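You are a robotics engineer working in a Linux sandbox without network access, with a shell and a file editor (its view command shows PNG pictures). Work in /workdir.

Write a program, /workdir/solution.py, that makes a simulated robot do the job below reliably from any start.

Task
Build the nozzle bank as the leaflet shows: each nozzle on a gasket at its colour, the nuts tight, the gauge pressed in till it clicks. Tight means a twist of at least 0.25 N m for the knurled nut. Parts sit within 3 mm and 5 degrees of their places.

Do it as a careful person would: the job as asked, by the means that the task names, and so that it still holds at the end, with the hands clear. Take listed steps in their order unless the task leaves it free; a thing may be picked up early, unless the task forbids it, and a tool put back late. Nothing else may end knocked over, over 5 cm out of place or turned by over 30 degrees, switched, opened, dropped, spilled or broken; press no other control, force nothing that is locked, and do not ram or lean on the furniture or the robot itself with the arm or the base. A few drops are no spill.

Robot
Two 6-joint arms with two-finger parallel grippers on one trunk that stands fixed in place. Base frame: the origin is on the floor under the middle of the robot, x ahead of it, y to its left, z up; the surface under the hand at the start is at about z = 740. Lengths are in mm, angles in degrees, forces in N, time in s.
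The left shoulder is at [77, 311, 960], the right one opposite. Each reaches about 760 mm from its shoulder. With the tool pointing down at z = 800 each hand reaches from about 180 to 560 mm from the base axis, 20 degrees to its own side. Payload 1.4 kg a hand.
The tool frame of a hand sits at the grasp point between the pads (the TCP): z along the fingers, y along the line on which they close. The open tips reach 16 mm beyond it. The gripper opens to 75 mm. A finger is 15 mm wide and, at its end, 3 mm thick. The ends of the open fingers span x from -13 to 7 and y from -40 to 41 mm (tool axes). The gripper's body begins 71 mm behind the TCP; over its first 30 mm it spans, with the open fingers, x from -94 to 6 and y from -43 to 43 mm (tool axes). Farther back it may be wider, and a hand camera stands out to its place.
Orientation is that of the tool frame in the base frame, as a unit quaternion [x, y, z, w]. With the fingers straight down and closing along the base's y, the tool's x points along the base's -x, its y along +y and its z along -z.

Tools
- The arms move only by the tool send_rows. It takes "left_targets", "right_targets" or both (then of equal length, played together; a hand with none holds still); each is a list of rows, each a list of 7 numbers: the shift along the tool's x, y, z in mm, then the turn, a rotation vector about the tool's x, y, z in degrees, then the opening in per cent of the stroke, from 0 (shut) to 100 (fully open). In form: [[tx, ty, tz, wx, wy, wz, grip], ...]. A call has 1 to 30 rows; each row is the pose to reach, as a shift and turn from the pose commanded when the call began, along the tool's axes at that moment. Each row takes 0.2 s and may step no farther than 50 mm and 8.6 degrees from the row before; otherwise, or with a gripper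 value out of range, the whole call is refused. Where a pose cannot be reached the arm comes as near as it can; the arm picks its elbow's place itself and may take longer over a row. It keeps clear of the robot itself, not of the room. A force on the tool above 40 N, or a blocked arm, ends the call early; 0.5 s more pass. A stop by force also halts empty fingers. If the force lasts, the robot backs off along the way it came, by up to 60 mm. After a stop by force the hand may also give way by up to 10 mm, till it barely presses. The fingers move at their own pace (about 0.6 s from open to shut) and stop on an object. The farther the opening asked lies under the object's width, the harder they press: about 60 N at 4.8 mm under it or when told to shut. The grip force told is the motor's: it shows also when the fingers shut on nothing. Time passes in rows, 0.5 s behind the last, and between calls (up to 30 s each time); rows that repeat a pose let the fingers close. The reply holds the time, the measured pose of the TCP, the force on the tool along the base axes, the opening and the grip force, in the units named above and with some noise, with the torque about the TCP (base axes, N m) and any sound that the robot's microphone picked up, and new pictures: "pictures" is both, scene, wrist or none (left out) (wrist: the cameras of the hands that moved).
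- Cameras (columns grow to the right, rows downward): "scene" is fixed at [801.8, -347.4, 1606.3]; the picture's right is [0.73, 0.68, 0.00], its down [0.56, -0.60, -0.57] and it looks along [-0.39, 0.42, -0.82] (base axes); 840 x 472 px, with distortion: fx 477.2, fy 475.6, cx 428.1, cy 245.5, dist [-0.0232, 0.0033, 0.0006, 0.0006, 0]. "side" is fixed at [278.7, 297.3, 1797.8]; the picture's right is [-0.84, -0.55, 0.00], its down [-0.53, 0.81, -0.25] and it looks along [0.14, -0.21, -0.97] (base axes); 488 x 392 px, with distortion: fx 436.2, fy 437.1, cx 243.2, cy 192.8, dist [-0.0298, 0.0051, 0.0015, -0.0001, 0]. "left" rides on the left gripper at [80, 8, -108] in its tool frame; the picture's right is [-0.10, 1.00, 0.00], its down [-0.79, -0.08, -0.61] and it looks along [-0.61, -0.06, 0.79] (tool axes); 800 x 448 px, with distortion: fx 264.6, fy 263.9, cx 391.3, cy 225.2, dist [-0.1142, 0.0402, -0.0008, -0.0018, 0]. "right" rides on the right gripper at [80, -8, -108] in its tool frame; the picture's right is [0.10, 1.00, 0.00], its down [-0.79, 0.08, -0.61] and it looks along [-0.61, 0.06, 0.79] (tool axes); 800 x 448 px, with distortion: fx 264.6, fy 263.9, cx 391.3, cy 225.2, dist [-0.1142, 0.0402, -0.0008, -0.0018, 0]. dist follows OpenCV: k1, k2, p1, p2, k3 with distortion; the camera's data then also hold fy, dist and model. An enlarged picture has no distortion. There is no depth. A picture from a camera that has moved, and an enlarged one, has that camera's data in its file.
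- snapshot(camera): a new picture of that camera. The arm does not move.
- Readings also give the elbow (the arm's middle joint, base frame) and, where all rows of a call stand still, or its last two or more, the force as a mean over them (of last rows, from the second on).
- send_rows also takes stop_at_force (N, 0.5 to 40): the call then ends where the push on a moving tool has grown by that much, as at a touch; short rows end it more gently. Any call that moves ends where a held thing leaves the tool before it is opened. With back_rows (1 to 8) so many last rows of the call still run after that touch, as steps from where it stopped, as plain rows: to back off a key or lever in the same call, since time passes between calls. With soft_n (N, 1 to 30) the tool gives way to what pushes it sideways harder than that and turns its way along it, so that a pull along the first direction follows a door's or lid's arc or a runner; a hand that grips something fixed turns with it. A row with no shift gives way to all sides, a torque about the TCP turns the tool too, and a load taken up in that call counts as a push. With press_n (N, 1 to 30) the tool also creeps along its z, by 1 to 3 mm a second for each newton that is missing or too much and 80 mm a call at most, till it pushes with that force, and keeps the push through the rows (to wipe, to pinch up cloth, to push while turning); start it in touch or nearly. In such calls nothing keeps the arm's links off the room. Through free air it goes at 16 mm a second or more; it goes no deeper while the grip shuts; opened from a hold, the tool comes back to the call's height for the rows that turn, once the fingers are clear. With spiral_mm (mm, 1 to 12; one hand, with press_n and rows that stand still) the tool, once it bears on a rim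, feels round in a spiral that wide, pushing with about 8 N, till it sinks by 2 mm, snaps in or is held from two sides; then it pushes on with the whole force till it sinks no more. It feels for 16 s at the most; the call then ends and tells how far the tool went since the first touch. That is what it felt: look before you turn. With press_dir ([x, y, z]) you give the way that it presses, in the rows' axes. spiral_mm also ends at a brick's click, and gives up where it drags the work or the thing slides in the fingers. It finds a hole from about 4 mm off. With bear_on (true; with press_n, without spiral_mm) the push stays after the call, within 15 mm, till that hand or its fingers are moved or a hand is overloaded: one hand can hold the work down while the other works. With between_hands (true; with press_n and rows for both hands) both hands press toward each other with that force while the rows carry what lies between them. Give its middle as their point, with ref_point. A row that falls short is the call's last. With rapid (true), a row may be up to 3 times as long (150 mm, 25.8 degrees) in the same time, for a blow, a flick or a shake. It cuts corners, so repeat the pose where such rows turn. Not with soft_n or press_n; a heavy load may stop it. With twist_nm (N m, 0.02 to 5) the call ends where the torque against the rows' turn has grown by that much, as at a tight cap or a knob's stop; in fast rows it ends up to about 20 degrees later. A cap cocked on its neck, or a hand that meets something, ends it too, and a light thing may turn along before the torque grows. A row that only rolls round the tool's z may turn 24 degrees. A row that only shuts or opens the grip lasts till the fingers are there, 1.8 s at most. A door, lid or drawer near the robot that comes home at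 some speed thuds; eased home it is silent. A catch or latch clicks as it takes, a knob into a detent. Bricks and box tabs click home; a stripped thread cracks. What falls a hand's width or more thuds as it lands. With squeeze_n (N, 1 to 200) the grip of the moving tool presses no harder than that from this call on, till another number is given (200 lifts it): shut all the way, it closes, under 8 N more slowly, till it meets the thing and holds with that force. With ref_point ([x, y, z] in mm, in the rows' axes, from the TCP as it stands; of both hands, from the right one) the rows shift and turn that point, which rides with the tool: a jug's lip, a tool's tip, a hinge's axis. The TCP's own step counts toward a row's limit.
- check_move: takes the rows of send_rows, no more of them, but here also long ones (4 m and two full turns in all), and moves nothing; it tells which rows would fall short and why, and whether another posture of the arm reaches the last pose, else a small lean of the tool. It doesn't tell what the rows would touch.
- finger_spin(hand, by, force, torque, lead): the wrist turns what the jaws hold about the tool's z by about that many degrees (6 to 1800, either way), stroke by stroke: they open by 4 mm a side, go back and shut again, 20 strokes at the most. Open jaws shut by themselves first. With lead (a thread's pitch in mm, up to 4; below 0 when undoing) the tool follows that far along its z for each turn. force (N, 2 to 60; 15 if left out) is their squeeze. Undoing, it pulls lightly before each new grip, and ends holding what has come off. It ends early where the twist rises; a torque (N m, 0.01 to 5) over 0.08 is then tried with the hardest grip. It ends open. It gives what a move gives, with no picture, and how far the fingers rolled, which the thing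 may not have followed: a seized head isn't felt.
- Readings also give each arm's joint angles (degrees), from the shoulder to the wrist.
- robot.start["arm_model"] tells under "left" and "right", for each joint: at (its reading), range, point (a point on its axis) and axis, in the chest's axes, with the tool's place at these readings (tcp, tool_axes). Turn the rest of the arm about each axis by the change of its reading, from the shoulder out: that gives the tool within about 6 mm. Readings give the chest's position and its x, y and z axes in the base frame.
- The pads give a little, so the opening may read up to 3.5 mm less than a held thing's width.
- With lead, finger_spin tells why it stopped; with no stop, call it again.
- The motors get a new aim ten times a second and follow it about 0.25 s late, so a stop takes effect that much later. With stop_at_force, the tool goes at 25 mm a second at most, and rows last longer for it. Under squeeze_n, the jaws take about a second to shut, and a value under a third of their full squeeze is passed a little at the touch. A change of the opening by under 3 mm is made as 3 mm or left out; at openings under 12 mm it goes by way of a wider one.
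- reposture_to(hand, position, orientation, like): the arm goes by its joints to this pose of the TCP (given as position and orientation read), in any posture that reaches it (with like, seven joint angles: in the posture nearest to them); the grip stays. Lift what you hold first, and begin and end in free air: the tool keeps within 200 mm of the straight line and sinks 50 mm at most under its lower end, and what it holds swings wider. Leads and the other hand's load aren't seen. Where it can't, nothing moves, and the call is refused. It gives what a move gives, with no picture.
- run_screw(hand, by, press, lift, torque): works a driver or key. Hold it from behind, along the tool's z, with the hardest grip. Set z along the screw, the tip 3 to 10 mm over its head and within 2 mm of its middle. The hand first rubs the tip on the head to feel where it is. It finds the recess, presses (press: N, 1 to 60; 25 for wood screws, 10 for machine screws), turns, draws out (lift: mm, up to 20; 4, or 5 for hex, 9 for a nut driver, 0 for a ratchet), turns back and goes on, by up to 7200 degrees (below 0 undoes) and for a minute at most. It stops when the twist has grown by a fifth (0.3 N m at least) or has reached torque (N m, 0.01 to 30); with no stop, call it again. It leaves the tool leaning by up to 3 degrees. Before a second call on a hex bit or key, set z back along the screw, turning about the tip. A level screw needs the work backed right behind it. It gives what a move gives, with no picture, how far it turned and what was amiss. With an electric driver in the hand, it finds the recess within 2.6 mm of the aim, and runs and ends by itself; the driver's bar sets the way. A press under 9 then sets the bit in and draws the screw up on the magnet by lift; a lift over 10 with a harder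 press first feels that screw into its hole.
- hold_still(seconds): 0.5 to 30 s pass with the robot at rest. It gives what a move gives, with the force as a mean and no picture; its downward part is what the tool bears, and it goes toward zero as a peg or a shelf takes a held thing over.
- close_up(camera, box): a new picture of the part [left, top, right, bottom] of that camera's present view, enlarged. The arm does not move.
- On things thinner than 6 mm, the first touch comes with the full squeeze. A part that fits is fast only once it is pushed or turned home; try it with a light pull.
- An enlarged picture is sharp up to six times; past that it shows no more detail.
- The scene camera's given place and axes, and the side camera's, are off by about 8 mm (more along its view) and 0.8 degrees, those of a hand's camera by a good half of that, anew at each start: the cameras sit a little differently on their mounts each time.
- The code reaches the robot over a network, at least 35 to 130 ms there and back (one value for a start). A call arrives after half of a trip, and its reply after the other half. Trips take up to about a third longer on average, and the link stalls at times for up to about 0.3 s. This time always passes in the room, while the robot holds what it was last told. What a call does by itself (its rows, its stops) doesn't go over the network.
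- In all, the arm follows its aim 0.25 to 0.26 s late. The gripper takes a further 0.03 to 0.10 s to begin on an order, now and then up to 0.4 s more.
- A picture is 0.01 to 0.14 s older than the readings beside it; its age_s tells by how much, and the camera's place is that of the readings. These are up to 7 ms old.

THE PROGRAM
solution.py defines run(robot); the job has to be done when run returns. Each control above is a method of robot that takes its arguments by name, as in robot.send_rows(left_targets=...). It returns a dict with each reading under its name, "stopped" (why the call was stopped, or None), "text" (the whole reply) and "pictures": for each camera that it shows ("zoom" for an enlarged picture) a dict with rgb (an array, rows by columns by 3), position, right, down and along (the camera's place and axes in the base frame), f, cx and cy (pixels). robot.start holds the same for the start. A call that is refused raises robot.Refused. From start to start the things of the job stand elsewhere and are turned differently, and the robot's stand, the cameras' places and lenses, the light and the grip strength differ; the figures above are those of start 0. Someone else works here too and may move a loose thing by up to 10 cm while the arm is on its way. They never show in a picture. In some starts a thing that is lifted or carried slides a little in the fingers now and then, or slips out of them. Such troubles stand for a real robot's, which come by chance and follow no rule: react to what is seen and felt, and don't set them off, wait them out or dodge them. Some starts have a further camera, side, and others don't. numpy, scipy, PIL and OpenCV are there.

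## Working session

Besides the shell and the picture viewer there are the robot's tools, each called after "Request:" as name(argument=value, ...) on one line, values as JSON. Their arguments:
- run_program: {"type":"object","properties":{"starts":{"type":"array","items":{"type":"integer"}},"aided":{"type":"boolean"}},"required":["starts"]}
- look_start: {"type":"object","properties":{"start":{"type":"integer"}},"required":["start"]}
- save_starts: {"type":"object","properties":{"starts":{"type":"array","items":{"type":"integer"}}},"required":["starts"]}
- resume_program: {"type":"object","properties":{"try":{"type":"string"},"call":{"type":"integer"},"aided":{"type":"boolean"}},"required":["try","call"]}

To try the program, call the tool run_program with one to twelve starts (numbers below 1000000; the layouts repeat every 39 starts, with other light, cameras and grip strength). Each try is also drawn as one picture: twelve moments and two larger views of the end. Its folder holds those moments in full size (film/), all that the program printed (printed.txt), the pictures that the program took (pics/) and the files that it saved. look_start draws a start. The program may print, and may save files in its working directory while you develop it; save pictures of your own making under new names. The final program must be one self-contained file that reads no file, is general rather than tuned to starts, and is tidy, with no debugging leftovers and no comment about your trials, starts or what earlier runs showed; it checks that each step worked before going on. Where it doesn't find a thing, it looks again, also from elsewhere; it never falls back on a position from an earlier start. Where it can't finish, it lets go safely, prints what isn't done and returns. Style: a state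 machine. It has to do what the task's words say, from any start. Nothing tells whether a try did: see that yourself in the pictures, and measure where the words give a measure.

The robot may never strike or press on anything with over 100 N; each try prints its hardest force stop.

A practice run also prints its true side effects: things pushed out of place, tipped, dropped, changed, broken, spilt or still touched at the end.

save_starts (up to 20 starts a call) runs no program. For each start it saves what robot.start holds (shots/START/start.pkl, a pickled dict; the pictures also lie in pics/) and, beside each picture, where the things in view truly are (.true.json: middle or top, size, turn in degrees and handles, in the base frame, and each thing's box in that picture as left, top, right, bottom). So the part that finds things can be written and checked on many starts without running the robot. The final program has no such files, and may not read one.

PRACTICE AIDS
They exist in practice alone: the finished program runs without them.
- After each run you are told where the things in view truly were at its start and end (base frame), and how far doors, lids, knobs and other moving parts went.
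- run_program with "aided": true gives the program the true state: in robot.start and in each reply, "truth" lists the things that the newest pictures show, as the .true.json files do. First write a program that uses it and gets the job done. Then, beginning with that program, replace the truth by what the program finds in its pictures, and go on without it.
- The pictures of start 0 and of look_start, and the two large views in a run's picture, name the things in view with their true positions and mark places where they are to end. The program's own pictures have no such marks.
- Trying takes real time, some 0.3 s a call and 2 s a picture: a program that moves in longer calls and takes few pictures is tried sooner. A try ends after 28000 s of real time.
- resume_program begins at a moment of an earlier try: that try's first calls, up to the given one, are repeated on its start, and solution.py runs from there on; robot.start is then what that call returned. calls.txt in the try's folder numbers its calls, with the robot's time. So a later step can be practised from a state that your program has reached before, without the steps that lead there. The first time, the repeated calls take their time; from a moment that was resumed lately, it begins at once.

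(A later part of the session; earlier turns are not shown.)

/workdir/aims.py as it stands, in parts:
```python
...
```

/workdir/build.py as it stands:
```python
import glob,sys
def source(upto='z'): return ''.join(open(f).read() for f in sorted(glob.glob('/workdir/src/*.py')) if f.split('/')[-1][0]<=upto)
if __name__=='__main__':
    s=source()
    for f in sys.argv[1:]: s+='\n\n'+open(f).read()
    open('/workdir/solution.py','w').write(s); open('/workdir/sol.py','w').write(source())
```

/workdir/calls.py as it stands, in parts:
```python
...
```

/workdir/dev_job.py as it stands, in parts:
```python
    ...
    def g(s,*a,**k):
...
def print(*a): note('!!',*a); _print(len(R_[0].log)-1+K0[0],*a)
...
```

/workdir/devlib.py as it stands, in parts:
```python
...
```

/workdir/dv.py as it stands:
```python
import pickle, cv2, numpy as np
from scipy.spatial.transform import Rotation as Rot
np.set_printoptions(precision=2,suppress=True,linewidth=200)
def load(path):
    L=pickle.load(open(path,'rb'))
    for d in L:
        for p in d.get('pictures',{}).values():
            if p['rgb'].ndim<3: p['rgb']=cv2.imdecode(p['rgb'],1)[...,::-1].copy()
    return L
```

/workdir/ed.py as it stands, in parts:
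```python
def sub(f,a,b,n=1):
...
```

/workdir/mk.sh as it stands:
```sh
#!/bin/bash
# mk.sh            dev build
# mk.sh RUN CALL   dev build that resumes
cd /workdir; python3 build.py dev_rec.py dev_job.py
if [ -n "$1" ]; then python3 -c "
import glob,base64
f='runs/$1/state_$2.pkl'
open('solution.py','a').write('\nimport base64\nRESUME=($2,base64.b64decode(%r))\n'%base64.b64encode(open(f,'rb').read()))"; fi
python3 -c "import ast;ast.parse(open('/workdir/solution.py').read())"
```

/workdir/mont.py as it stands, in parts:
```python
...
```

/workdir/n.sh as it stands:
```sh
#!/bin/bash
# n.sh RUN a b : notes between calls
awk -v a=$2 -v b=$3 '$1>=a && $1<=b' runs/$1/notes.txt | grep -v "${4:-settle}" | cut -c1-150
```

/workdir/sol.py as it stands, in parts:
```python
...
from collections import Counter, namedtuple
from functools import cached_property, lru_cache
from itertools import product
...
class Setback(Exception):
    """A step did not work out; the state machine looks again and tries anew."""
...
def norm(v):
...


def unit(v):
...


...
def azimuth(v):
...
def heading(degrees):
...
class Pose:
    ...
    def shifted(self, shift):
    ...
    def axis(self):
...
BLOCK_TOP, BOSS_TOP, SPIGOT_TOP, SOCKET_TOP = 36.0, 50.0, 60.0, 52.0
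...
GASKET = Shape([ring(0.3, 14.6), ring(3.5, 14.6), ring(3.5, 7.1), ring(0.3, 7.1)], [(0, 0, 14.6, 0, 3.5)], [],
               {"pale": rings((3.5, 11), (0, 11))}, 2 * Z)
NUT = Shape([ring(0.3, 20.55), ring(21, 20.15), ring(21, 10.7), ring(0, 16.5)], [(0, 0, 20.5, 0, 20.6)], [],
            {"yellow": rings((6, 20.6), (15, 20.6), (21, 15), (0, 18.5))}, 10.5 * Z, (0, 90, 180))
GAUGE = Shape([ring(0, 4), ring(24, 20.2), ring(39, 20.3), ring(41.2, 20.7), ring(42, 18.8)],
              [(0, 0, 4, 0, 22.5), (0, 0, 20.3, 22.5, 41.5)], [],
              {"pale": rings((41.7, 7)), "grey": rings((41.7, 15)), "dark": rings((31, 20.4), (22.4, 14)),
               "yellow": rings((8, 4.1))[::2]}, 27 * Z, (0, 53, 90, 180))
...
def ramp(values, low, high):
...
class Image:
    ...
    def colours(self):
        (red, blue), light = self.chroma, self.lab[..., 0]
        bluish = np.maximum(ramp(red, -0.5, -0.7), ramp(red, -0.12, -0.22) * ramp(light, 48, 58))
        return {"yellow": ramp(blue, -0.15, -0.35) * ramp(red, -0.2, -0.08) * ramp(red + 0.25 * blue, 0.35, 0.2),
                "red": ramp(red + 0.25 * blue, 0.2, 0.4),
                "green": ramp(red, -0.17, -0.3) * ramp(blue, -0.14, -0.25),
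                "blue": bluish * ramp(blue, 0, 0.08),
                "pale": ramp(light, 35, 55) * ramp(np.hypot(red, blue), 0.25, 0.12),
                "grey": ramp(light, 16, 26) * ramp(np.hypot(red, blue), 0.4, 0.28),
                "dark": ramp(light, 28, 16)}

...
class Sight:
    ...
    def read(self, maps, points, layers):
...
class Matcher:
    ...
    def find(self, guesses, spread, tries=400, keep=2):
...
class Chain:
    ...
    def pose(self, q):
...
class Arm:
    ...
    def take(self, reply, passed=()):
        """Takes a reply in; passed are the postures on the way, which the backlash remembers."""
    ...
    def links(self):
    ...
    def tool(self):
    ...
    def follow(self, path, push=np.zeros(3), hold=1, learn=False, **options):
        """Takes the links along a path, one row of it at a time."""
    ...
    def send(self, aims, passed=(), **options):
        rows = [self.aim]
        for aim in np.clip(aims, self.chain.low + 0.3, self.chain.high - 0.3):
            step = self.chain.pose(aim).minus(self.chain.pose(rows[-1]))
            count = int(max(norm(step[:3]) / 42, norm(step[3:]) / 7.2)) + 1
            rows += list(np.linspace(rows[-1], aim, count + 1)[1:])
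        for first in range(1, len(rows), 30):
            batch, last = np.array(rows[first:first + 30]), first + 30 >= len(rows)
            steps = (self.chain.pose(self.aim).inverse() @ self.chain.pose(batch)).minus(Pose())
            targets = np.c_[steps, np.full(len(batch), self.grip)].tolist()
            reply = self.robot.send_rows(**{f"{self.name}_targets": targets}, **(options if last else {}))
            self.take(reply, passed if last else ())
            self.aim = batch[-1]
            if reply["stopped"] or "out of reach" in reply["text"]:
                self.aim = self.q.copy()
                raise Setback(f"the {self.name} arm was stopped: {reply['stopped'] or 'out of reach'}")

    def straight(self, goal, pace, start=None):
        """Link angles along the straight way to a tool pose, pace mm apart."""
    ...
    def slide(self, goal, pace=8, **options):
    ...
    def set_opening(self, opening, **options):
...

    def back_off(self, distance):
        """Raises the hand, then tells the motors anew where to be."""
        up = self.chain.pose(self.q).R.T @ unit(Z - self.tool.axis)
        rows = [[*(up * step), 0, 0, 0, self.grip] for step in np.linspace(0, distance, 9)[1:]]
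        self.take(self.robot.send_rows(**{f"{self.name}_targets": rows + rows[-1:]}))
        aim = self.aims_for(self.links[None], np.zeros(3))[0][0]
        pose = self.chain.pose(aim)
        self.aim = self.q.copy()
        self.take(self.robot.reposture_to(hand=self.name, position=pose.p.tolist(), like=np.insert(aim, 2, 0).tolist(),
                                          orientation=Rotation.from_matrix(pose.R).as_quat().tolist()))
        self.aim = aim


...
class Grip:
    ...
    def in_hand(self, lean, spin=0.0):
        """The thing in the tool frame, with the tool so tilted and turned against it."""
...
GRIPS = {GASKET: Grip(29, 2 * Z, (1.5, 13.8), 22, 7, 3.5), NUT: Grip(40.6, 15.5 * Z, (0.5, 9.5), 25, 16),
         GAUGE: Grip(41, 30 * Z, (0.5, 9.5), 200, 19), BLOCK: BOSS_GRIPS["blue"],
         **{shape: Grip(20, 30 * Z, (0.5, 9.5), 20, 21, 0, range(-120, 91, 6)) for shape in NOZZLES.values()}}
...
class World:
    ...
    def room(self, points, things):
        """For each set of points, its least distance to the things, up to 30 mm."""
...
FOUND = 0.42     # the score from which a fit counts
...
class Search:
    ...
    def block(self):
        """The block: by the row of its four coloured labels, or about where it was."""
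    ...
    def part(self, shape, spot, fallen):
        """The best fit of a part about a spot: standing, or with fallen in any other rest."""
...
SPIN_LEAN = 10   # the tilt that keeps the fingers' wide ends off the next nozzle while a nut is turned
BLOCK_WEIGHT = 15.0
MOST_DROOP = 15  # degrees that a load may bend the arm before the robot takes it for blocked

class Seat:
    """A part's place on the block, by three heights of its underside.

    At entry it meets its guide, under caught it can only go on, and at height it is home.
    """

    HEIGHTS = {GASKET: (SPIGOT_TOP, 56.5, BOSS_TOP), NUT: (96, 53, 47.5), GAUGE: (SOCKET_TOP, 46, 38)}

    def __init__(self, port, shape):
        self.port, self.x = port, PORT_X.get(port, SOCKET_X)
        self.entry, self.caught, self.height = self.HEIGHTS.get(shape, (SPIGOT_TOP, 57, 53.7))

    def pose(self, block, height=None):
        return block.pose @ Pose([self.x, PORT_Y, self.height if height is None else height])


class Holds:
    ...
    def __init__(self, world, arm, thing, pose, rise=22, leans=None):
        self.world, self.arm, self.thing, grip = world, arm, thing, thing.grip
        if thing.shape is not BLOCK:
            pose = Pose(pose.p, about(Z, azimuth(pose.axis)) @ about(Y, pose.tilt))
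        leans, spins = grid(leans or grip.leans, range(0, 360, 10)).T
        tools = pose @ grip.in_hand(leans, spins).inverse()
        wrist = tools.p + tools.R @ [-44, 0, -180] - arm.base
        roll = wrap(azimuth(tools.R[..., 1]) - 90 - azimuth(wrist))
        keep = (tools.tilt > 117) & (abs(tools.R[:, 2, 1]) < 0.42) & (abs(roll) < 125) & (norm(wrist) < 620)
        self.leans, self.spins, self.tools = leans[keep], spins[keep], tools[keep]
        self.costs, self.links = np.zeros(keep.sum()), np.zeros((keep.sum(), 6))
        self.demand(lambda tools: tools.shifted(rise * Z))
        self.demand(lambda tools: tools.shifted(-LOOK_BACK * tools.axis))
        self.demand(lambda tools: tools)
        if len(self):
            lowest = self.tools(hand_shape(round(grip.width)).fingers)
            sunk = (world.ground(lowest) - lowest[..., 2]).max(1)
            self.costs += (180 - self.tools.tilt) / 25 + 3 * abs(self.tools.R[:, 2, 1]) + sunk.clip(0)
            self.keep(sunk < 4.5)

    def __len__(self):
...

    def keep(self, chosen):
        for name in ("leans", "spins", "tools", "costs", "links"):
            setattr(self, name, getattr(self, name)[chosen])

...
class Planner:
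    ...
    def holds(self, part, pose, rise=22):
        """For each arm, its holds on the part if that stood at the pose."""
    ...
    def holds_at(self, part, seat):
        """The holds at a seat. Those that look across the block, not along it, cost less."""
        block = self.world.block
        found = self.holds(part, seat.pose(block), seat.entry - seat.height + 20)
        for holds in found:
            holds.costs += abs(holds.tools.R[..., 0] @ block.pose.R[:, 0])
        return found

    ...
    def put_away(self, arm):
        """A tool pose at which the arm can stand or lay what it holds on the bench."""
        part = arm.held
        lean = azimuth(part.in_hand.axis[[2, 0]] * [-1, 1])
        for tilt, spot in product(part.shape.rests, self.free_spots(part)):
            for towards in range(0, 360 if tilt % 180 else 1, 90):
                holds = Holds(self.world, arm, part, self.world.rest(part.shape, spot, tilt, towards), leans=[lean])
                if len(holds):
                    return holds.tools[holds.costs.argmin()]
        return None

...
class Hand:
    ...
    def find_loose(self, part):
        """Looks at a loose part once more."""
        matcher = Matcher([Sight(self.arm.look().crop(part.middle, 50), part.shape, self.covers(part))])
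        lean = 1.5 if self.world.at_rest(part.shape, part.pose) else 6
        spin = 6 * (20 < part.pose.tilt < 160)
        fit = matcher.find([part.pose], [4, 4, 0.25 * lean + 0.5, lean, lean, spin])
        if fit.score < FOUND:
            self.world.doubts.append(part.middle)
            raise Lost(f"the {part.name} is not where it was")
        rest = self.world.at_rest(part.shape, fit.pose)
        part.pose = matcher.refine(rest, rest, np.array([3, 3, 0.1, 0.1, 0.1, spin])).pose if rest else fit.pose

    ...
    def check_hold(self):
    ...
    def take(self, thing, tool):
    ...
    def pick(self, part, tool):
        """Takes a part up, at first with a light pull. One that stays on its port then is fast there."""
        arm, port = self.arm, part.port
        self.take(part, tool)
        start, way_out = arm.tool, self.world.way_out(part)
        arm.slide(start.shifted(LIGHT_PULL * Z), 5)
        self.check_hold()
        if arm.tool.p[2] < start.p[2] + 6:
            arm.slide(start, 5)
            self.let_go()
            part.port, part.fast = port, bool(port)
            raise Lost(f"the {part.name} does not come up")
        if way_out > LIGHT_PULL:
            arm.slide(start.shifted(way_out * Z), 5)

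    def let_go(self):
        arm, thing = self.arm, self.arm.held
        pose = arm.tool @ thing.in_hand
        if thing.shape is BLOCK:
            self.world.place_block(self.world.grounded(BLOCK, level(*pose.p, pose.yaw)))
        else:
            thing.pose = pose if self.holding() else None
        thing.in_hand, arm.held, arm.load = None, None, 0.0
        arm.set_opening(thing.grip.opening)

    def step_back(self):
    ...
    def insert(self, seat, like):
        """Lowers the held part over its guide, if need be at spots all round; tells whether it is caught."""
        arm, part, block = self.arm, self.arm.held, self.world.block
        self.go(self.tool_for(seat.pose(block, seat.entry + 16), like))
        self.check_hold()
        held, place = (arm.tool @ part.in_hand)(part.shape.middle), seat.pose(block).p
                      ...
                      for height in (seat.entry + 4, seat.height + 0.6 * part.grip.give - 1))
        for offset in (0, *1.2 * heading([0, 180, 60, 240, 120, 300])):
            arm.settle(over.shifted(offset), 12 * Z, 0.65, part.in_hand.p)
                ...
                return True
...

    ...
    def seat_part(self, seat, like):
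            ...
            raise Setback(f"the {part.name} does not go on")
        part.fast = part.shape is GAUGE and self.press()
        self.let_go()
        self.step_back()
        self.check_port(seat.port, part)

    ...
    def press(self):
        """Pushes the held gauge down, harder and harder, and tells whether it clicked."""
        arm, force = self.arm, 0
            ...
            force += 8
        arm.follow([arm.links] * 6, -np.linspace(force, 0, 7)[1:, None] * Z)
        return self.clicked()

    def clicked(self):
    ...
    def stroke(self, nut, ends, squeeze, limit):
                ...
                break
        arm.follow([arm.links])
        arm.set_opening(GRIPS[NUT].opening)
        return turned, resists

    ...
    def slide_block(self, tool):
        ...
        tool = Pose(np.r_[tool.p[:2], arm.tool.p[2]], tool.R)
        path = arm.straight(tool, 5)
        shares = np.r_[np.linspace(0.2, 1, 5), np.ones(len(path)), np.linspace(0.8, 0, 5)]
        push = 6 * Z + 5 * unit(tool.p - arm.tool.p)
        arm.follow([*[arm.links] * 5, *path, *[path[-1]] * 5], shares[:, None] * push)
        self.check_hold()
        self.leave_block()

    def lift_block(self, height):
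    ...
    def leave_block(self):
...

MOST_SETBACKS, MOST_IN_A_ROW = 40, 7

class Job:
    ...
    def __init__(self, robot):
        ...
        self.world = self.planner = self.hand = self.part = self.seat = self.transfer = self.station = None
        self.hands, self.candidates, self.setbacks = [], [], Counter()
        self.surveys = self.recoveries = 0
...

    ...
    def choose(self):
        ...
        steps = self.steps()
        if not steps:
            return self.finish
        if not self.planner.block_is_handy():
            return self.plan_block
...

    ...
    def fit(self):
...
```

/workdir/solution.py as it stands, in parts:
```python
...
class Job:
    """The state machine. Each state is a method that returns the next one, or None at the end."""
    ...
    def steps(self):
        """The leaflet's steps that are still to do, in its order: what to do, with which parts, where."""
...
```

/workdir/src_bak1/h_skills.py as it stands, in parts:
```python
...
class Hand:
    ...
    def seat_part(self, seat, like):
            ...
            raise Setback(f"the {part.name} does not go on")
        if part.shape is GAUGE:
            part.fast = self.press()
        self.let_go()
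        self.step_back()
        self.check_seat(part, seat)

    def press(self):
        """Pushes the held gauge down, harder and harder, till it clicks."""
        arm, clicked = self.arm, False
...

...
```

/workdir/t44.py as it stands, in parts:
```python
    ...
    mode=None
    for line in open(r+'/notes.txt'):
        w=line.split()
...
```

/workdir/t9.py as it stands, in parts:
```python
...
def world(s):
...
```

```bash
cd /workdir; cp -r src src_bak5; cat > e1.py <<'E'
from ed import sub
# lean sign
sub('g_plan',"lean = azimuth(part.in_hand.axis[[2, 0]] * [-1, 1])","lean = azimuth(-part.in_hand.axis[[2, 0]])")
# blue
sub('c_vision',"ramp(light, 48, 58))","ramp(light, 43, 54))")
sub('h_skills',"""        if fit.score < FOUND:
            self.world.doubts.append(part.middle)""","""        if fit.score < FOUND - 0.1:
            self.world.doubts.append(part.middle)""")
# light pull only on the block
sub('h_skills','''        """Takes a part up, at first with a light pull. One that stays on its port then is fast there."""
        arm, port = self.arm, part.port
        self.take(part, tool)
''','''        """Takes a part up, at first with a light pull. One that stays on its port then is fast there."""
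        arm, port = self.arm, part.port
        on_block = self.world.room(part.pose.p[None], [self.world.block]) < 8
        self.take(part, tool)
''')
sub('h_skills',"        if arm.tool.p[2] < start.p[2] + 6:\n            arm.slide(start, 5)","        if on_block and arm.tool.p[2] < start.p[2] + 6:\n            arm.slide(start, 5)")
# relax before opening
sub('h_skills',"""        thing.in_hand, arm.held, arm.load = None, None, 0.0
        arm.set_opening(thing.grip.opening)
""","""        thing.in_hand, arm.held, arm.load = None, None, 0.0
        arm.release(thing.grip.opening)
""")
sub('h_skills',"""        arm.follow([arm.links])
        arm.set_opening(GRIPS[NUT].opening)
""","""        arm.release(GRIPS[NUT].opening)
""")
sub('d_arm',"""    def back_off(self""",'''    def release(self, opening):
        """Opens the fingers, after taking out the strain that would make the hand spring aside."""
        self.follow([self.links])
        self.set_opening(opening)

    def back_off(self''')
# slides
sub('h_skills',"""        path = arm.straight(tool, 5)
        shares = np.r_[np.linspace(0.2, 1, 5), np.ones(len(path)), np.linspace(0.8, 0, 5)]
        push = 6 * Z + 5 * unit(tool.p - arm.tool.p)
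        arm.follow([*[arm.links] * 5, *path, *[path[-1]] * 5], shares[:, None] * push)
        self.check_hold()
        self.leave_block()
""","""        start, way = self.world.block.pose, unit(tool.p - arm.tool.p)
        for force in (8, 11, 13):
            path = np.vstack([[arm.links] * 4, arm.straight(tool, 5)])
            shares = np.minimum(np.arange(1, len(path) + 1) / 4, 1) if force == 8 else np.ones(len(path))
            arm.follow(path, np.outer(shares, 6 * Z + force * way), hold=3)
            self.check_hold()
            if (tool.p - arm.tool.p) @ way < 6:
                break
        self.leave_block()
        if norm(self.world.block.pose.p - start.p) < 6:
            raise Setback("the block does not slide")
""")
# reach and blind leans
sub('g_plan',"""            self.costs += (180 - self.tools.tilt) / 25 + 3 * abs(self.tools.R[:, 2, 1]) + sunk.clip(0)
""","""            self.costs += (180 - self.tools.tilt) / 25 + 3 * abs(self.tools.R[:, 2, 1]) + sunk.clip(0)
            self.costs += 3 * (abs(self.leans - BLIND_LEAN) < 20) + self.stretch(500)
""")
sub('g_plan',"""    def keep(self, chosen):""",'''    def stretch(self, easy):
        """A cost for reaching farther than is easy, where the arm sticks and jumps most."""
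        reach = norm((self.tools.p - self.arm.base)[:, :2])
        return ((reach - easy).clip(0) / 40) ** 2 + ((50 - self.links[:, 2]).clip(0) / 16) ** 2

    def keep(self, chosen):''')
sub('g_plan',"""            holds.costs += abs(holds.tools.R[..., 0] @ block.pose.R[:, 0])
""","""            holds.costs += abs(holds.tools.R[..., 0] @ block.pose.R[:, 0]) + holds.stretch(460)
""")
sub('g_plan',"BLOCK_WEIGHT = 15.0\n","BLIND_LEAN = -36  # the camera looks along a part's axis here, and cannot tell how it is tilted\nBLOCK_WEIGHT = 15.0\n")
# pecks by shape
sub('g_plan',"""    At entry it meets its guide, under caught it can only go on, and at height it is home.
    \"\"\"

    HEIGHTS = {GASKET: (SPIGOT_TOP, 56.5, BOSS_TOP), NUT: (96, 53, 47.5), GAUGE: (SOCKET_TOP, 46, 38)}
""","""    At entry it meets its guide, under caught it can only go on, and at height it is home.
    Play is the width within which the guide takes it.
    \"\"\"

    MEASURES = {GASKET: (SPIGOT_TOP, 56.5, BOSS_TOP, 1.2), NUT: (96, 53, 47.5, 1.5), GAUGE: (SOCKET_TOP, 46, 38, 2.6)}
""")
sub('g_plan',"self.entry, self.caught, self.height = self.HEIGHTS.get(shape, (SPIGOT_TOP, 57, 53.7))","self.entry, self.caught, self.height, self.play = self.MEASURES.get(shape, (SPIGOT_TOP, 57, 53.7, 1.8))")
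sub('h_skills',"(0, *1.2 * heading(","(0, *seat.play * heading(")
# press
sub('h_skills',"""        part.fast = part.shape is GAUGE and self.press()
        self.let_go()
""","""        try:
            if part.shape is GAUGE:
                self.press()
        finally:
            part.port, part.fast = seat.port, part.shape is GAUGE and self.clicked()
            self.let_go()
""")
sub('h_skills','''        """Pushes the held gauge down, harder and harder, and tells whether it clicked."""''','''        """Pushes the held gauge down, harder and harder, till it clicks."""''')
sub('h_skills',"""        arm.follow([arm.links] * 6, -np.linspace(force, 0, 7)[1:, None] * Z)
        return self.clicked()
""","""        arm.follow([arm.links] * 6, -np.linspace(force, 0, 7)[1:, None] * Z)
""")
E
python3 e1.py; cat ed.py; grep -n "check_port" src/*.py
```

```text
def sub(f,a,b,n=1):
    s=open(f'/workdir/src/{f}.py').read(); assert s.count(a)>=1,(f,a); assert n==0 or s.count(a)==n,(f,a,s.count(a)); open(f'/workdir/src/{f}.py','w').write(s.replace(a,b))
src/h_skills.py:291:        self.check_port(seat.port, part)
src/h_skills.py:293:    def check_port(self, port, newcomer=None):
src/h_skills.py:352:        self.check_port(nut.port)
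```

```bash
cd /workdir; cat > e2.py <<'E'
from ed import sub
sub('h_skills',"""        try:
            if part.shape is GAUGE:
                self.press()
        finally:
            part.port, part.fast = seat.port, part.shape is GAUGE and self.clicked()
            self.let_go()
""","""        part.fast = part.shape is GAUGE and self.press()
        self.let_go()
""")
sub('h_skills','''        """Pushes the held gauge down, harder and harder, till it clicks."""
        arm, force = self.arm, 0
        goal = arm.straight(arm.tool.shifted(-3 * Z), 5)[-1]
        while force < 32 and not self.clicked():
            arm.follow([goal] * 5, -np.linspace(force, force + 8, 6)[1:, None] * Z)
            force += 8
        arm.follow([arm.links] * 6, -np.linspace(force, 0, 7)[1:, None] * Z)
''','''        """Pushes the held gauge down, harder and harder, and tells whether it clicked."""
        arm, force = self.arm, 0
        with suppress(Setback):
            goal = arm.straight(arm.tool.shifted(-3 * Z), 5)[-1]
            while force < 32 and not self.clicked():
                arm.follow([goal] * 5, -np.linspace(force, force + 8, 6)[1:, None] * Z)
                force += 8
            arm.follow([arm.links] * 6, -np.linspace(force, 0, 7)[1:, None] * Z)
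        return self.clicked()
''')
sub('h_skills',"""            arm.slide(start, 5)
            self.let_go()
            part.port, part.fast = port, bool(port)
""","""            arm.slide(start, 5)
            if port:
                self.press()
            self.let_go()
            part.port, part.fast = port, bool(port)
""")
sub('h_skills','''at first with a light pull. One that stays on its port then is fast there."""''','''at first with a light pull. A gauge that stays in its port is pressed home."""''')
sub('a_base',"from functools","from contextlib import suppress\nfrom functools")
sub('d_arm',"""            if reply["stopped"] or "out of reach" in reply["text"]:
                self.aim = self.q.copy()
                raise Setback(f"the {self.name} arm was stopped: {reply['stopped'] or 'out of reach'}")
""","""            if reply["stopped"]:
                self.aim = self.q.copy()
                raise Setback(f"the {self.name} arm was stopped: {reply['stopped']}")
            if "out of reach" in reply["text"]:
                self.align()
                raise Setback(f"the {self.name} arm fell short")
""")
sub('d_arm','''        """Raises the hand, then tells the motors anew where to be."""
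''','''        """Draws the hand up and back, wherever it has got to."""
''')
sub('d_arm',"""rows + rows[-1:]}))
""",'''rows + rows[-1:]}))
        self.align()

    def align(self):
        """Tells the motors anew to be where they are, so that their aim is known again."""
''')
# no endless rounds
sub('i_job',"MOST_SETBACKS, MOST_IN_A_ROW = 40, 7","MOST_SETBACKS, MOST_IN_A_ROW, MOST_ROUNDS = 40, 7, 30")
sub('i_job',"self.hands, self.candidates, self.setbacks = [], [], Counter()","self.hands, self.candidates, self.setbacks, self.rounds = [], [], Counter(), Counter()")
sub('i_job',"""        if not steps:
            return self.finish
""","""        self.rounds[len(steps)] += 1
        if not steps or self.rounds[len(steps)] > MOST_ROUNDS:
            return self.finish
""")
E
python3 e2.py; ./mk.sh; ls runs/023_start4/state_* | tr '\n' ' '; ./n.sh 023_start4 70 120 | head -30; timeout 500 python3 t9.py 3 4 7 15
```

```text
runs/023_start4/state_1071.pkl runs/023_start4/state_1095.pkl runs/023_start4/state_160.pkl runs/023_start4/state_177.pkl runs/023_start4/state_257.pkl runs/023_start4/state_272.pkl runs/023_start4/state_360.pkl runs/023_start4/state_38.pkl runs/023_start4/state_381.pkl runs/023_start4/state_402.pkl runs/023_start4/state_421.pkl runs/023_start4/state_450.pkl runs/023_start4/state_471.pkl runs/023_start4/state_487.pkl runs/023_start4/state_503.pkl runs/023_start4/state_524.pkl runs/023_start4/state_53.pkl runs/023_start4/state_552.pkl runs/023_start4/state_576.pkl runs/023_start4/state_593.pkl runs/023_start4/state_613.pkl runs/023_start4/state_64.pkl runs/023_start4/state_685.pkl runs/023_start4/state_754.pkl runs/023_start4/state_79.pkl runs/023_start4/state_823.pkl runs/023_start4/state_893.pkl runs/023_start4/state_952.pkl 70   shut 31.5 55.6
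70   to [332.   0. 740.] -98
73   fit block 0.66 0.99 [ 0.  -0.1  0.7  0.1  0.1 -0.1]
73   lifted 817.0 [545.5 181.5 798.3] 2.6 [12.4 43.5 74.4 35.1 99.3 10.1] 18.227954049124264
75   fit block 0.67 0.99 [-0.3  0.   0.1 -0.  -0.5  0. ]
79   fit block 0.63 1.00 [ 7.2 -3.3  0.1 -0.2 -0.1  0.4]
79   left block [329.5   3.9 740.1] -97
79 PICK gasket
81   fit gasket 0.69 1.00 [-0.4 -0.3  1.2  0.8 -1.7  0. ]
83   round left gasket 0 [-1.4 -1.2 -2.5]
84   shut 28.0 21.0
85 FIT gasket
88   fit gasket 0.65 1.00 [-1.5  0.2  1.3  0.1 -1.5 -0.1]
88   fit block 0.65 0.92 [ 0.9  1.5 -0.3  0.1 -0.1 -0.1]
93   height 57.4
100   height 57.5
103   height 57.4
106   height 57.6
111   height 58.5
113   height 58.4
115   height 57.4
116   insert yellow False [ 0.9  0.  23.7]
119   fit gasket 0.62 1.00 [-0.1 -0.   0.1 -0.1 -1.1  0. ]
119   fit block 0.66 0.94 [-0.1 -0.8  0.3 -0.1 -0.1 -0. ]
3 NO BLOCK st [308.  98.] 90 h77  blockers [] | l0>0:0.4 l0>0:0.4 l0>0:0.4 r0>0:0.4 | l0>0:0.0 l0>0:0.0 l6>6:0.6 l0>0:0.0 | l12>12:4.6 l18>18:8.3 r0>0:0.0 r0>0:0.0 | r0>0:0.4 25s
4 NO BLOCK st [340.  14.] -98 h77  blockers [] | l0>0:0.4 l0>0:0.4 l0>0:1.9 r0>0:0.4 | l0>0:0.0 l0>0:0.2 l0>0:0.0 FAIL[551.   448.   752.36] | r18>18:3.6 r0>0:0.0 r0>0:0.0 r18>18:2.0 | l24>24:4.7 18s
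7 NO BLOCK st [292.  14.] -106 h77  blockers [] | l0>0:0.5 l0>0:0.5 r0>0:0.5 r0>0:0.5 | l0>0:0.1 l0>0:0.4 l0>0:0.1 l0>0:0.2 | r0>0:0.2 r0>0:0.1 r0>0:0.1 r0>0:0.1 | l18>18:3.1 25s
15 NO BLOCK st [300.  98.] -82 h77  blockers [] | l0>0:0.4 l0>0:0.4 r0>0:0.4 r0>0:0.4 | l0>0:0.0 l37>60:4.9 l32>54:8.0+l0>0:0.0 l0>0:0.0 | r18>18:5.8 r6>6:0.7 r12>12:1.4 r0>0:0.0 | l12>12:3.4 22s
```

```bash
cd /workdir; ./mk.sh 023_start4 79; cat >> solution.py <<'E'
GRIPS[GASKET].squeeze=8
_c=Job.choose
def _choose(s): return s.finish if len(s.steps())<=13 else _c(s)
Job.choose=_choose
MOST_SETBACKS=2
E
```

```text
(no output)
```

Request:
resume_program(try="023_start4", call=79, aided=true)

```text
start 4: the program ran to its end; ended at 360 s after 85 calls; force stops 0; side effects: none; picture: runs/024_start4/film.png
truly, at the start (base frame, mm): manifold block middle [661.0, 78.0, 778.0], turned -84.0 degrees; white gasket middle [500.0, 223.0, 759.0], turned -90.0 degrees; yellow nozzle middle [560.0, 290.0, 769.0], turned -90.0 degrees; white gasket middle [500.0, 161.0, 759.0], turned -90.0 degrees; blue nozzle middle [272.0, 220.0, 761.0], turned -73.0 degrees; white gasket middle [500.0, 2.0, 759.0], turned -90.0 degrees; green nozzle middle [498.0, 290.0, 769.0], turned -90.0 degrees; white gasket middle [500.0, -60.0, 759.0], turned -90.0 degrees; red nozzle middle [551.0, 448.0, 752.0], turned 17.0 degrees; knurled nut middle [502.0, -217.0, 758.0], turned -176.0 degrees; knurled nut middle [315.0, -237.0, 750.0], turned 74.0 degrees; knurled nut middle [593.0, -168.0, 758.0], turned -149.0 degrees; knurled nut middle [589.0, -257.0, 758.0], turned -170.0 degrees; vacuum gauge middle [438.0, -118.0, 759.0], turned 79.0 degrees; nozzle bank board middle [618.0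, 55.0, 754.0], turned -90.0 degrees
truly, at the end (base frame, mm): manifold block middle [343.0, 9.0, 770.0], turned -97.0 degrees; white gasket middle [357.0, 101.0, 792.0], turned -124.0 degrees; yellow nozzle middle [420.0, 360.0, 761.0], turned 9.0 degrees; white gasket middle [349.0, 31.0, 792.0], turned -145.0 degrees; blue nozzle middle [272.0, 220.0, 761.0], turned -73.0 degrees; white gasket middle [341.0, -38.0, 792.0], turned -28.0 degrees; green nozzle middle [498.0, 290.0, 769.0], turned -90.0 degrees; white gasket middle [333.0, -107.0, 792.0], turned -41.0 degrees; red nozzle middle [551.0, 448.0, 752.0], turned 17.0 degrees; knurled nut middle [502.0, -217.0, 758.0], turned -176.0 degrees; knurled nut middle [315.0, -237.0, 750.0], turned 74.0 degrees; knurled nut middle [593.0, -168.0, 758.0], turned -149.0 degrees; knurled nut middle [589.0, -257.0, 758.0], turned -170.0 degrees; vacuum gauge middle [438.0, -118.0, 759.0], turned 79.0 degrees; gas meter middle [290.0, -735.0, 940.0], turned 180.0 degrees; dust cap middle [225.0, -750.0, 1075.0], turned -180.0 degrees
164 Not done: put on the yellow nozzle at the yellow port; put on the blue nozzle at the blue port; put on the green nozzle at the green port; put on the red nozzle at the red port; put on the nut at the yellow port; put on the nut at the blue port; put on the nut at the green port; put on the nut at the red port; tighten the nut at the yellow port; tighten the nut at the blue port; tighten the nut at the green port; tighten the nut at the red port; press in the gauge at the gauge port
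```

```bash
cd /workdir; ./n.sh 024_start4 0 200 'settle\|fit\|sits'; python3 t38.py 'runs/024_*'
```

```text
79 PICK gasket
86   round left gasket 0 [-0.7  0.2  0.9]
87   shut 28.5 10.0
88 FIT gasket
97   height 55.7
97   insert yellow True [0.6 0.5 5.7]
102 PICK gasket
108   round left gasket 0 [-0.1 -0.1  0.8]
109   shut 28.0 8.4
110 FIT gasket
119   height 54.4
119   insert blue True [0.6 0.4 4.4]
124 PICK gasket
131   round right gasket 6 [-0.1  0.4 -1.1]
132   shut 28.0 6.5
133 FIT gasket
139   height 55.1
139   insert green True [-0.8  0.2  5.1]
144 PICK gasket
149   round right gasket 0 [-1.2 -2.4  3.3]
150   shut 28.2 12.5
151 FIT gasket
158   height 53.7
158   insert red True [-0.8  0.7  3.7]
163 FINISH gasket
164 !! Not done: put on the yellow nozzle at the yellow port; put on the blue nozzle at the blue port; put on the green nozzle at the green port; put Traceback (most recent call last):
  File "/workdir/t38.py", line 10, in <module>
    L=L or pickle.load(open(d[:-9]+'log.pkl','rb')); k=int(w[0]); r=L[k]; T=r.get('truth')
                                                                    ~^^^
IndexError: list index out of range
```

```bash
cd /workdir; python3 calls.py 023_start4:left:89:103 023_start4:left:170:174; python3 - <<'E'
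import pickle,numpy as np
L=pickle.load(open('runs/023_start4/log.pkl','rb'))
for k in (92,93,99,100,103,106,111,113,115,172,173):
    T=L[k]['truth']; p=np.array(L[k]['left_position']); g=min((t for t in T if 'gasket' in t['name']),key=lambda t:np.linalg.norm(np.array(t['centre'])-p)); print(k,g['centre'],g['tilt'],p,L[k]['left_force'],L[k]['left_grip_width'])
E
```

```text
== 023_start4:left:89:103
89 5 q [30.5 40.8 89.4 56.  91.6 28.1] aim-q [ 0.2  0.8  0.4 -0.7  0.   0.1] p [356.9, 106.6, 812.5] F [-0.4, -0.5, 1.8] M [-0.01, 0.03, 0.0] w 28.0  
90 5 q [30.5 40.7 89.1 55.9 91.6 28. ] aim-q [ 0.2  0.9  0.3 -0.5  0.2  0.1] p [358.8, 105.4, 813.7] F [0.4, 0.4, 1.4] M [0.05, 0.08, -0.03] w 28.0  
91 5 q [30.6 41.  89.5 55.9 91.4 27.9] aim-q [ 0.2  0.6  0.1 -0.5  0.3  0.3] p [355.7, 106.5, 810.8] F [-6.7, 3.7, 1.7] M [-0.02, -0.12, 0.02] w 28.0  
92 5 q [30.6 40.7 89.1 56.1 91.6 28. ] aim-q [ 0.1  0.9  0.3 -0.6  0.1  0.1] p [358.0, 105.1, 814.2] F [0.3, -0.4, 0.7] M [0.02, 0.08, -0.07] w 28.0  
93 6 q [30.6 41.3 90.  54.5 91.6 28. ] aim-q [ 0.2  1.7  0.3 -1.2  0.3 -0.1] p [357.8, 105.7, 806.4] F [-0.1, 0.9, 6.6] M [-0.12, -0.1, 0.03] w 28.0  
94 6 q [30.4 40.9 88.6 56.4 91.8 27.8] aim-q [ 0.2  0.9  0.3 -0.7 -0.   0.3] p [359.8, 106.5, 814.1] F [-0.5, 0.1, 1.8] M [0.03, 0.06, -0.01] w 28.0  
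95 5 q [30.7 41.1 88.5 56.1 91.6 27.9] aim-q [ 0.1  0.8  0.6 -0.5  0.2  0.3] p [360.1, 103.5, 813.5] F [0.0, -0.2, 1.7] M [0.03, 0.08, -0.02] w 28.0  
96 5 q [30.6 41.  88.9 56.3 91.6 27.8] aim-q [ 0.1  0.8  0.5 -0.8  0.2  0.3] p [357.7, 105.8, 813.0] F [0.6, 0.1, 1.2] M [0.0, 0.06, -0.03] w 28.0  
97 5 q [30.5 40.9 89.3 55.9 91.6 27.6] aim-q [ 0.1  1.  -0.  -0.5  0.2  0.5] p [357.3, 106.9, 812.2] F [1.0, -0.1, 1.1] M [0.0, 0.11, -0.01] w 28.0  
98 5 q [30.4 41.  88.6 56.1 91.6 27.5] aim-q [ 0.2  0.9  0.4 -0.5  0.2  0.5] p [360.4, 106.0, 813.4] F [-0.3, 0.6, 2.4] M [0.01, 0.1, 0.01] w 28.0  
99 5 q [30.5 41.2 88.8 56.2 91.7 27.9] aim-q [ 0.2  0.6  0.4 -0.6  0.1  0.1] p [358.4, 106.4, 811.7] F [-1.7, 1.4, 0.3] M [0.03, 0.0, 0.0] w 28.0  
100 5 q [30.5 41.7 89.3 55.2 91.7 27.9] aim-q [ 0.2  1.5  0.8 -1.9 -0.1  0. ] p [358.2, 106.3, 806.6] F [1.4, 0.1, 6.4] M [-0.1, -0.08, 0.03] w 28.0  
101 6 q [30.5 40.7 89.8 55.7 91.7 28. ] aim-q [ 0.3  0.7  0.1 -0.5  0.1  0.2] p [356.1, 107.3, 811.6] F [-0.3, 1.8, 2.2] M [0.01, 0.05, -0.04] w 28.0  
102 5 q [30.7 40.3 89.8 55.6 91.7 28.1] aim-q [ 0.2  1.1 -0.2 -0.2  0.   0.3] p [356.7, 105.8, 813.7] F [-0.5, 0.1, 1.6] M [0.03, 0.08, -0.01] w 28.0  
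103 6 q [30.8 41.3 89.9 54.6 91.7 28.1] aim-q [ 0.1  1.4  0.7 -1.4 -0.2  0.1] p [357.1, 104.6, 806.5] F [0.4, 1.4, 4.0] M [-0.04, 0.0, 0.05] w 28.0  
== 023_start4:left:170:174
171 5 q [30.3 39.2 89.7 55.9 91.3 28.1] aim-q [ 0.   0.8  0.3 -0.5 -0.  -0.1] p [359.4, 105.4, 820.8] F [-0.3, 0.1, 2.2] M [0.02, 0.04, 0.01] w 27.5  
172 5 q [30.  39.3 89.6 55.7 91.1 27.6] aim-q [ 0.2  0.9  0.1 -0.2  0.3  0.4] p [361.0, 106.4, 820.6] F [-0.3, 1.0, 1.3] M [-0.05, 0.1, -0.03] w 27.5  
173 6 q [30.1 40.2 90.7 53.5 91.1 27.6] aim-q [ 0.2  1.2  0.2 -0.4  0.5  0.6] p [360.6, 105.6, 809.8] F [0.0, -0.2, 1.3] M [0.08, 0.12, -0.08] w 27.5  
174 3 q [30.1 40.7 90.7 53.6 91.  28. ] aim-q [ 0.2  0.7  0.1 -0.4  0.5  0.2] p [359.2, 106.2, 806.6] F [-1.7, 2.5, 0.9] M [-0.04, 0.07, -0.04] w 41.5  
92 [357.0, 101.0, 808.0] 1 [358.  105.1 814.2] [0.3, -0.4, 0.7] 28.0
93 [356.0, 101.0, 801.0] 1 [357.8 105.7 806.4] [-0.1, 0.9, 6.6] 28.0
99 [358.0, 102.0, 806.0] 2 [358.4 106.4 811.7] [-1.7, 1.4, 0.3] 28.0
100 [357.0, 102.0, 801.0] 2 [358.2 106.3 806.6] [1.4, 0.1, 6.4] 28.0
103 [356.0, 101.0, 801.0] 1 [357.1 104.6 806.5] [0.4, 1.4, 4.0] 28.0
106 [358.0, 102.0, 801.0] 1 [359.3 106.  806.7] [1.5, 0.1, 6.2] 28.0
111 [355.0, 101.0, 802.0] 1 [356.3 104.8 807.6] [1.3, 1.3, 6.7] 28.0
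113 [355.0, 104.0, 802.0] 1 [356.2 107.7 807.5] [-0.8, 2.3, 6.2] 28.0
115 [357.0, 100.0, 801.0] 1 [358.1 104.6 806.5] [2.0, -1.0, 6.6] 28.0
172 [358.0, 102.0, 807.0] 1 [361.  106.4 820.6] [-0.3, 1.0, 1.3] 27.5
173 [357.0, 101.0, 796.0] 1 [360.6 105.6 809.8] [0.0, -0.2, 1.3] 27.5
```

```bash
cd /workdir; cat > t45.py <<'E'
from devlib import *
np.set_printoptions(precision=1)
for d in sorted(glob.glob(sys.argv[1]+'/notes.txt')):
    N=open(d).read().split('\n'); L=pickle.load(open(d[:-9]+'log.pkl','rb')); cur=None; k0=int(N[0].split()[0])
    for l in N:
        w=l.split(); k=int(w[0])-k0
        if len(w)>2 and w[1] in('FIT','PICK','RECOVER'): cur=w[1]+w[2]
        if len(w)>2 and w[1]=='round': arm=w[2]; rnd=l[l.find('['):]; kr=k
        if cur=='FITgasket' and w[1]=='fit' and w[2]=='gasket' and 'ih' not in dir(): ih=[kp for kp in L[k]['keep'] if kp['shape']=='gasket'][0]['pose'][0]
        if cur=='FITgasket' and w[1]=='height': hk=k; h=w[2]
        if cur=='FITgasket' and w[1]=='insert':
            r=L[hk]; p=np.array(r[arm+'_position']); g=min((t for t in r['truth'] if 'gasket' in t['name']),key=lambda t:norm(np.array(t['centre'])-p))
            p0=np.array(L[kr][arm+'_position']); g0=min((t for t in L[kr]['truth'] if 'gasket' in t['name']),key=lambda t:norm(np.array(t['centre'])-p0))
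            p1=np.array(L[kr+1][arm+'_position'])
            print(d[5:16],k+k0,arm,w[3],'round',rnd,'in hand',ih,'h',h,'true h',g['centre'][2]-741.8,'tcp-g',(p-g['centre'])[2].round(1),'at pick',(p0-g0['centre'])[2].round(1),(p1-g0['centre'])[2].round(1),g0['centre'][2]); del ih
        if w[1]=='PICK' and 'ih' in dir(): del ih
E
python3 t45.py 'runs/02[34]_*'
```

```text
023_start11 109 left True round [-1.   0.7 -0.3] in hand [-1.8 -0.  11.4] h 56.4 true h 58.200000000000045 tcp-g 5.7 at pick 11.5 7.3 759.0
023_start11 129 left True round [ 0.1 -0.2  1.5] in hand [-1.7 -0.  13.1] h 55.2 true h 57.200000000000045 tcp-g 8.2 at pick 13.4 9.6 759.0
023_start11 150 left True round [-0.2  0.4  1.4] in hand [ 0.7  0.  13.7] h 53.9 true h 55.200000000000045 tcp-g 11.7 at pick 16.0 12.2 759.0
023_start11 170 right True round [-0.2 -1.2 -1.4] in hand [-0.5  0.5 13.2] h 54.4 true h 56.200000000000045 tcp-g 9.8 at pick 10.7 11.0 759.0
023_start13 67 left True round [-0.6 -0.1 -0.9] in hand [-3.1  0.2 13.6] h 53.6 true h 55.200000000000045 tcp-g 8.3 at pick 10.4 8.1 759.0
023_start13 82 left True round [-0.9 -0.4  0.5] in hand [-0.9  0.2 14.8] h 54.0 true h 55.200000000000045 tcp-g 10.8 at pick 12.2 9.9 759.0
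023_start13 102 left True round [-2.5 -1.1 -1.9] in hand [-1.6  0.3 12.6] h 55.1 true h 56.200000000000045 tcp-g 10.2 at pick 11.7 10.8 759.0
023_start13 123 left True round [0.9 0.5 1.4] in hand [ 1.   0.2 14.4] h 52.5 true h 54.200000000000045 tcp-g 12.7 at pick 16.3 13.2 759.0
023_start28 190 left True round [-0.4  0.5  1. ] in hand [-0.2  0.  12.4] h 56.5 true h 57.200000000000045 tcp-g 7.8 at pick 12.2 8.6 759.0
023_start28 210 left True round [-1.1  0.4 -0. ] in hand [ 0.1  0.2 14.8] h 52.8 true h 54.200000000000045 tcp-g 11.1 at pick 11.5 10.1 759.0
023_start28 262 left False round [0.8 0.1 1. ] in hand [0.9 0.1 8.5] h 59.8 true h 60.200000000000045 tcp-g 7.1 at pick 16.9 9.7 759.0
023_start28 300 left False round [0.8 0.1 1. ] in hand [0.8 0.1 9.5] h 61.2 true h 60.200000000000045 tcp-g 10.0 at pick 16.9 9.7 759.0
023_start28 323 left True round [0.3 1.  1.7] in hand [ 2.3  0.1 18.6] h 50.1 true h 51.200000000000045 tcp-g 16.6 at pick 12.6 13.1 742.0
023_start28 344 right True round [ 0.4 -0.2  0.3] in hand [ 1.2  0.3 13.8] h 52.8 true h 54.200000000000045 tcp-g 10.3 at pick 13.9 12.4 759.0
023_start3/ 78 left True round [-0.  -0.6 -0. ] in hand [-1.3  0.2 12.7] h 54.0 true h 57.200000000000045 tcp-g 10.3 at pick 13.8 10.5 759.0
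023_start3/ 97 left True round [-0.6 -0.5 -0.4] in hand [-1.9  0.1 13.3] h 54.5 true h 56.200000000000045 tcp-g 11.4 at pick 13.8 11.7 759.0
023_start3/ 119 right True round [ 1.8 -1.2  2.3] in hand [ 2.1  0.4 13.4] h 53.8 true h 55.200000000000045 tcp-g 16.2 at pick 18.5 14.7 759.0
023_start3/ 138 right True round [ 0.6 -1.  -0. ] in hand [ 2.5  0.7 13.2] h 56.5 true h 57.200000000000045 tcp-g 13.0 at pick 15.0 14.6 759.0
023_start4/ 116 left False round [-1.4 -1.2 -2.5] in hand [-1.9  0.2 10.6] h 57.4 true h 59.200000000000045 tcp-g 5.5 at pick 8.9 4.8 759.0
023_start4/ 150 left False round [-1.4 -1.2 -2.5] in hand [-2.   0.2 10.6] h 57.3 true h 59.200000000000045 tcp-g 5.7 at pick 8.9 4.8 759.0
023_start4/ 173 left True round [-0.3 -0.1  2.2] in hand [ 0.7  0.2 18.9] h 53.0 true h 54.200000000000045 tcp-g 13.8 at pick 13.7 13.4 742.0
023_start4/ 215 left False round [ 0.3  0.1 -0.7] in hand [ 0.4  0.4 10.4] h 58.4 true h 59.200000000000045 tcp-g 5.2 at pick 9.1 5.3 759.0
023_start4/ 247 left False round [ 0.3  0.1 -0.7] in hand [ 0.4  0.4 10.5] h 57.9 true h 59.200000000000045 tcp-g 5.2 at pick 9.1 5.3 759.0
023_start4/ 268 left True round [0.2 0.9 2.1] in hand [ 1.3  0.2 17.9] h 52.4 true h 53.200000000000045 tcp-g 13.8 at pick 12.5 12.5 742.0
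023_start4/ 316 right False round [ 0.2  2.2 -1. ] in hand [2.5 0.4 9.7] h 57.9 true h 59.200000000000045 tcp-g 6.1 at pick 10.5 7.1 759.0
023_start4/ 350 right False round [ 0.2  2.2 -1. ] in hand [3.  0.3 9.4] h 58.4 true h 59.200000000000045 tcp-g 6.2 at pick 10.5 7.1 759.0
023_start4/ 377 right True round [ 0.2 -1.   3.1] in hand [-0.4  0.3 15.3] h 52.1 true h 54.200000000000045 tcp-g 11.0 at pick 14.4 10.9 759.0
023_start4/ 398 right True round [-2.9 -0.7  1.9] in hand [-2.6  0.4 18.5] h 51.9 true h 54.200000000000045 tcp-g 13.8 at pick 13.1 13.0 742.0
023_start7/ 172 left True round [-1.3 -0.3  1.5] in hand [-1.2 -0.1 15.5] h 53.4 true h 55.200000000000045 tcp-g 12.6 at pick 14.8 12.6 759.0
023_start7/ 205 left False round [-0.5  2.2  0.3] in hand [ 1.6 -0.2 12.1] h 57.9 true h 59.200000000000045 tcp-g 10.0 at pick 13.6 11.6 759.0
023_start7/ 241 left False round [-0.5  2.2  0.3] in hand [ 1.8 -0.2 11.7] h 58.2 true h 60.200000000000045 tcp-g 9.9 at pick 13.6 11.6 759.0
023_start7/ 264 left True round [-0.3  1.   1.6] in hand [ 0.6  0.2 17.9] h 49.9 true h 50.200000000000045 tcp-g 15.8 at pick 15.2 15.1 742.0
023_start7/ 309 right False round [1.6 0.5 1.9] in hand [ 3.1  0.3 10.6] h 56.6 true h 57.200000000000045 tcp-g 7.1 at pick 14.0 8.0 759.0
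023_start7/ 314 right True round [1.6 0.5 1.9] in hand [ 2.9  0.3 10.8] h 56.5 true h 57.200000000000045 tcp-g 7.4 at pick 14.0 8.0 759.0
023_start7/ 354 right False round [-0.3 -0.5  0.8] in hand [ 2.1  0.7 12.2] h 56.9 true h 58.200000000000045 tcp-g 10.0 at pick 13.4 11.3 759.0
023_start7/ 382 right False round [-0.3 -0.5  0.8] in hand [ 2.2  0.7 12.1] h 56.9 true h 58.200000000000045 tcp-g 10.3 at pick 13.4 11.3 759.0
023_start7/ 406 right True round [-0.2 -0.5  1.8] in hand [ 2.4  0.4 17.9] h 50.9 true h 52.200000000000045 tcp-g 13.6 at pick 14.1 14.1 742.0
023_start9/ 135 left True round [-1.   0.4  1.4] in hand [-0.6  0.2 12.2] h 54.9 true h 56.200000000000045 tcp-g 8.9 at pick 14.3 9.3 759.0
023_start9/ 154 left True round [-1.5  1.3  0.4] in hand [-1.4  0.3 13. ] h 54.1 true h 55.200000000000045 tcp-g 10.4 at pick 13.3 9.6 759.0
023_start9/ 186 left True round [0.  0.8 0.3] in hand [ 0.6  0.1 11.3] h 56.4 true h 58.200000000000045 tcp-g 8.7 at pick 13.9 9.6 759.0
023_start9/ 233 right False round [-0.2  0.1 -0.5] in hand [2.5 0.3 9.6] h 58.0 true h 59.200000000000045 tcp-g 4.1 at pick 9.7 6.2 759.0
023_start9/ 262 right False round [-0.2  0.1 -0.5] in hand [2.5 0.2 9.6] h 58.4 true h 59.200000000000045 tcp-g 4.3 at pick 9.7 6.2 759.0
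023_start9/ 294 right True round [-1.9  0.2  1.9] in hand [ 0.2  0.5 18.8] h 51.4 true h 53.200000000000045 tcp-g 12.7 at pick 12.4 12.2 742.0
024_start4/ 97 left True round [-0.7  0.2  0.9] in hand [-0.7  0.  13.2] h 55.7 true h 57.200000000000045 tcp-g 8.6 at pick 12.3 7.7 759.0
024_start4/ 119 left True round [-0.1 -0.1  0.8] in hand [ 0.1  0.2 13.5] h 54.4 true h 55.200000000000045 tcp-g 9.6 at pick 10.6 7.4 759.0
024_start4/ 139 right True round [-0.1  0.4 -1.1] in hand [ 1.   0.3 13.4] h 55.1 true h 57.200000000000045 tcp-g 9.1 at pick 10.6 10.6 759.0
024_start4/ 158 right True round [-1.2 -2.4  3.3] in hand [-0.4  0.4 13. ] h 53.7 true h 56.200000000000045 tcp-g 7.7 at pick 14.6 8.6 759.0
```

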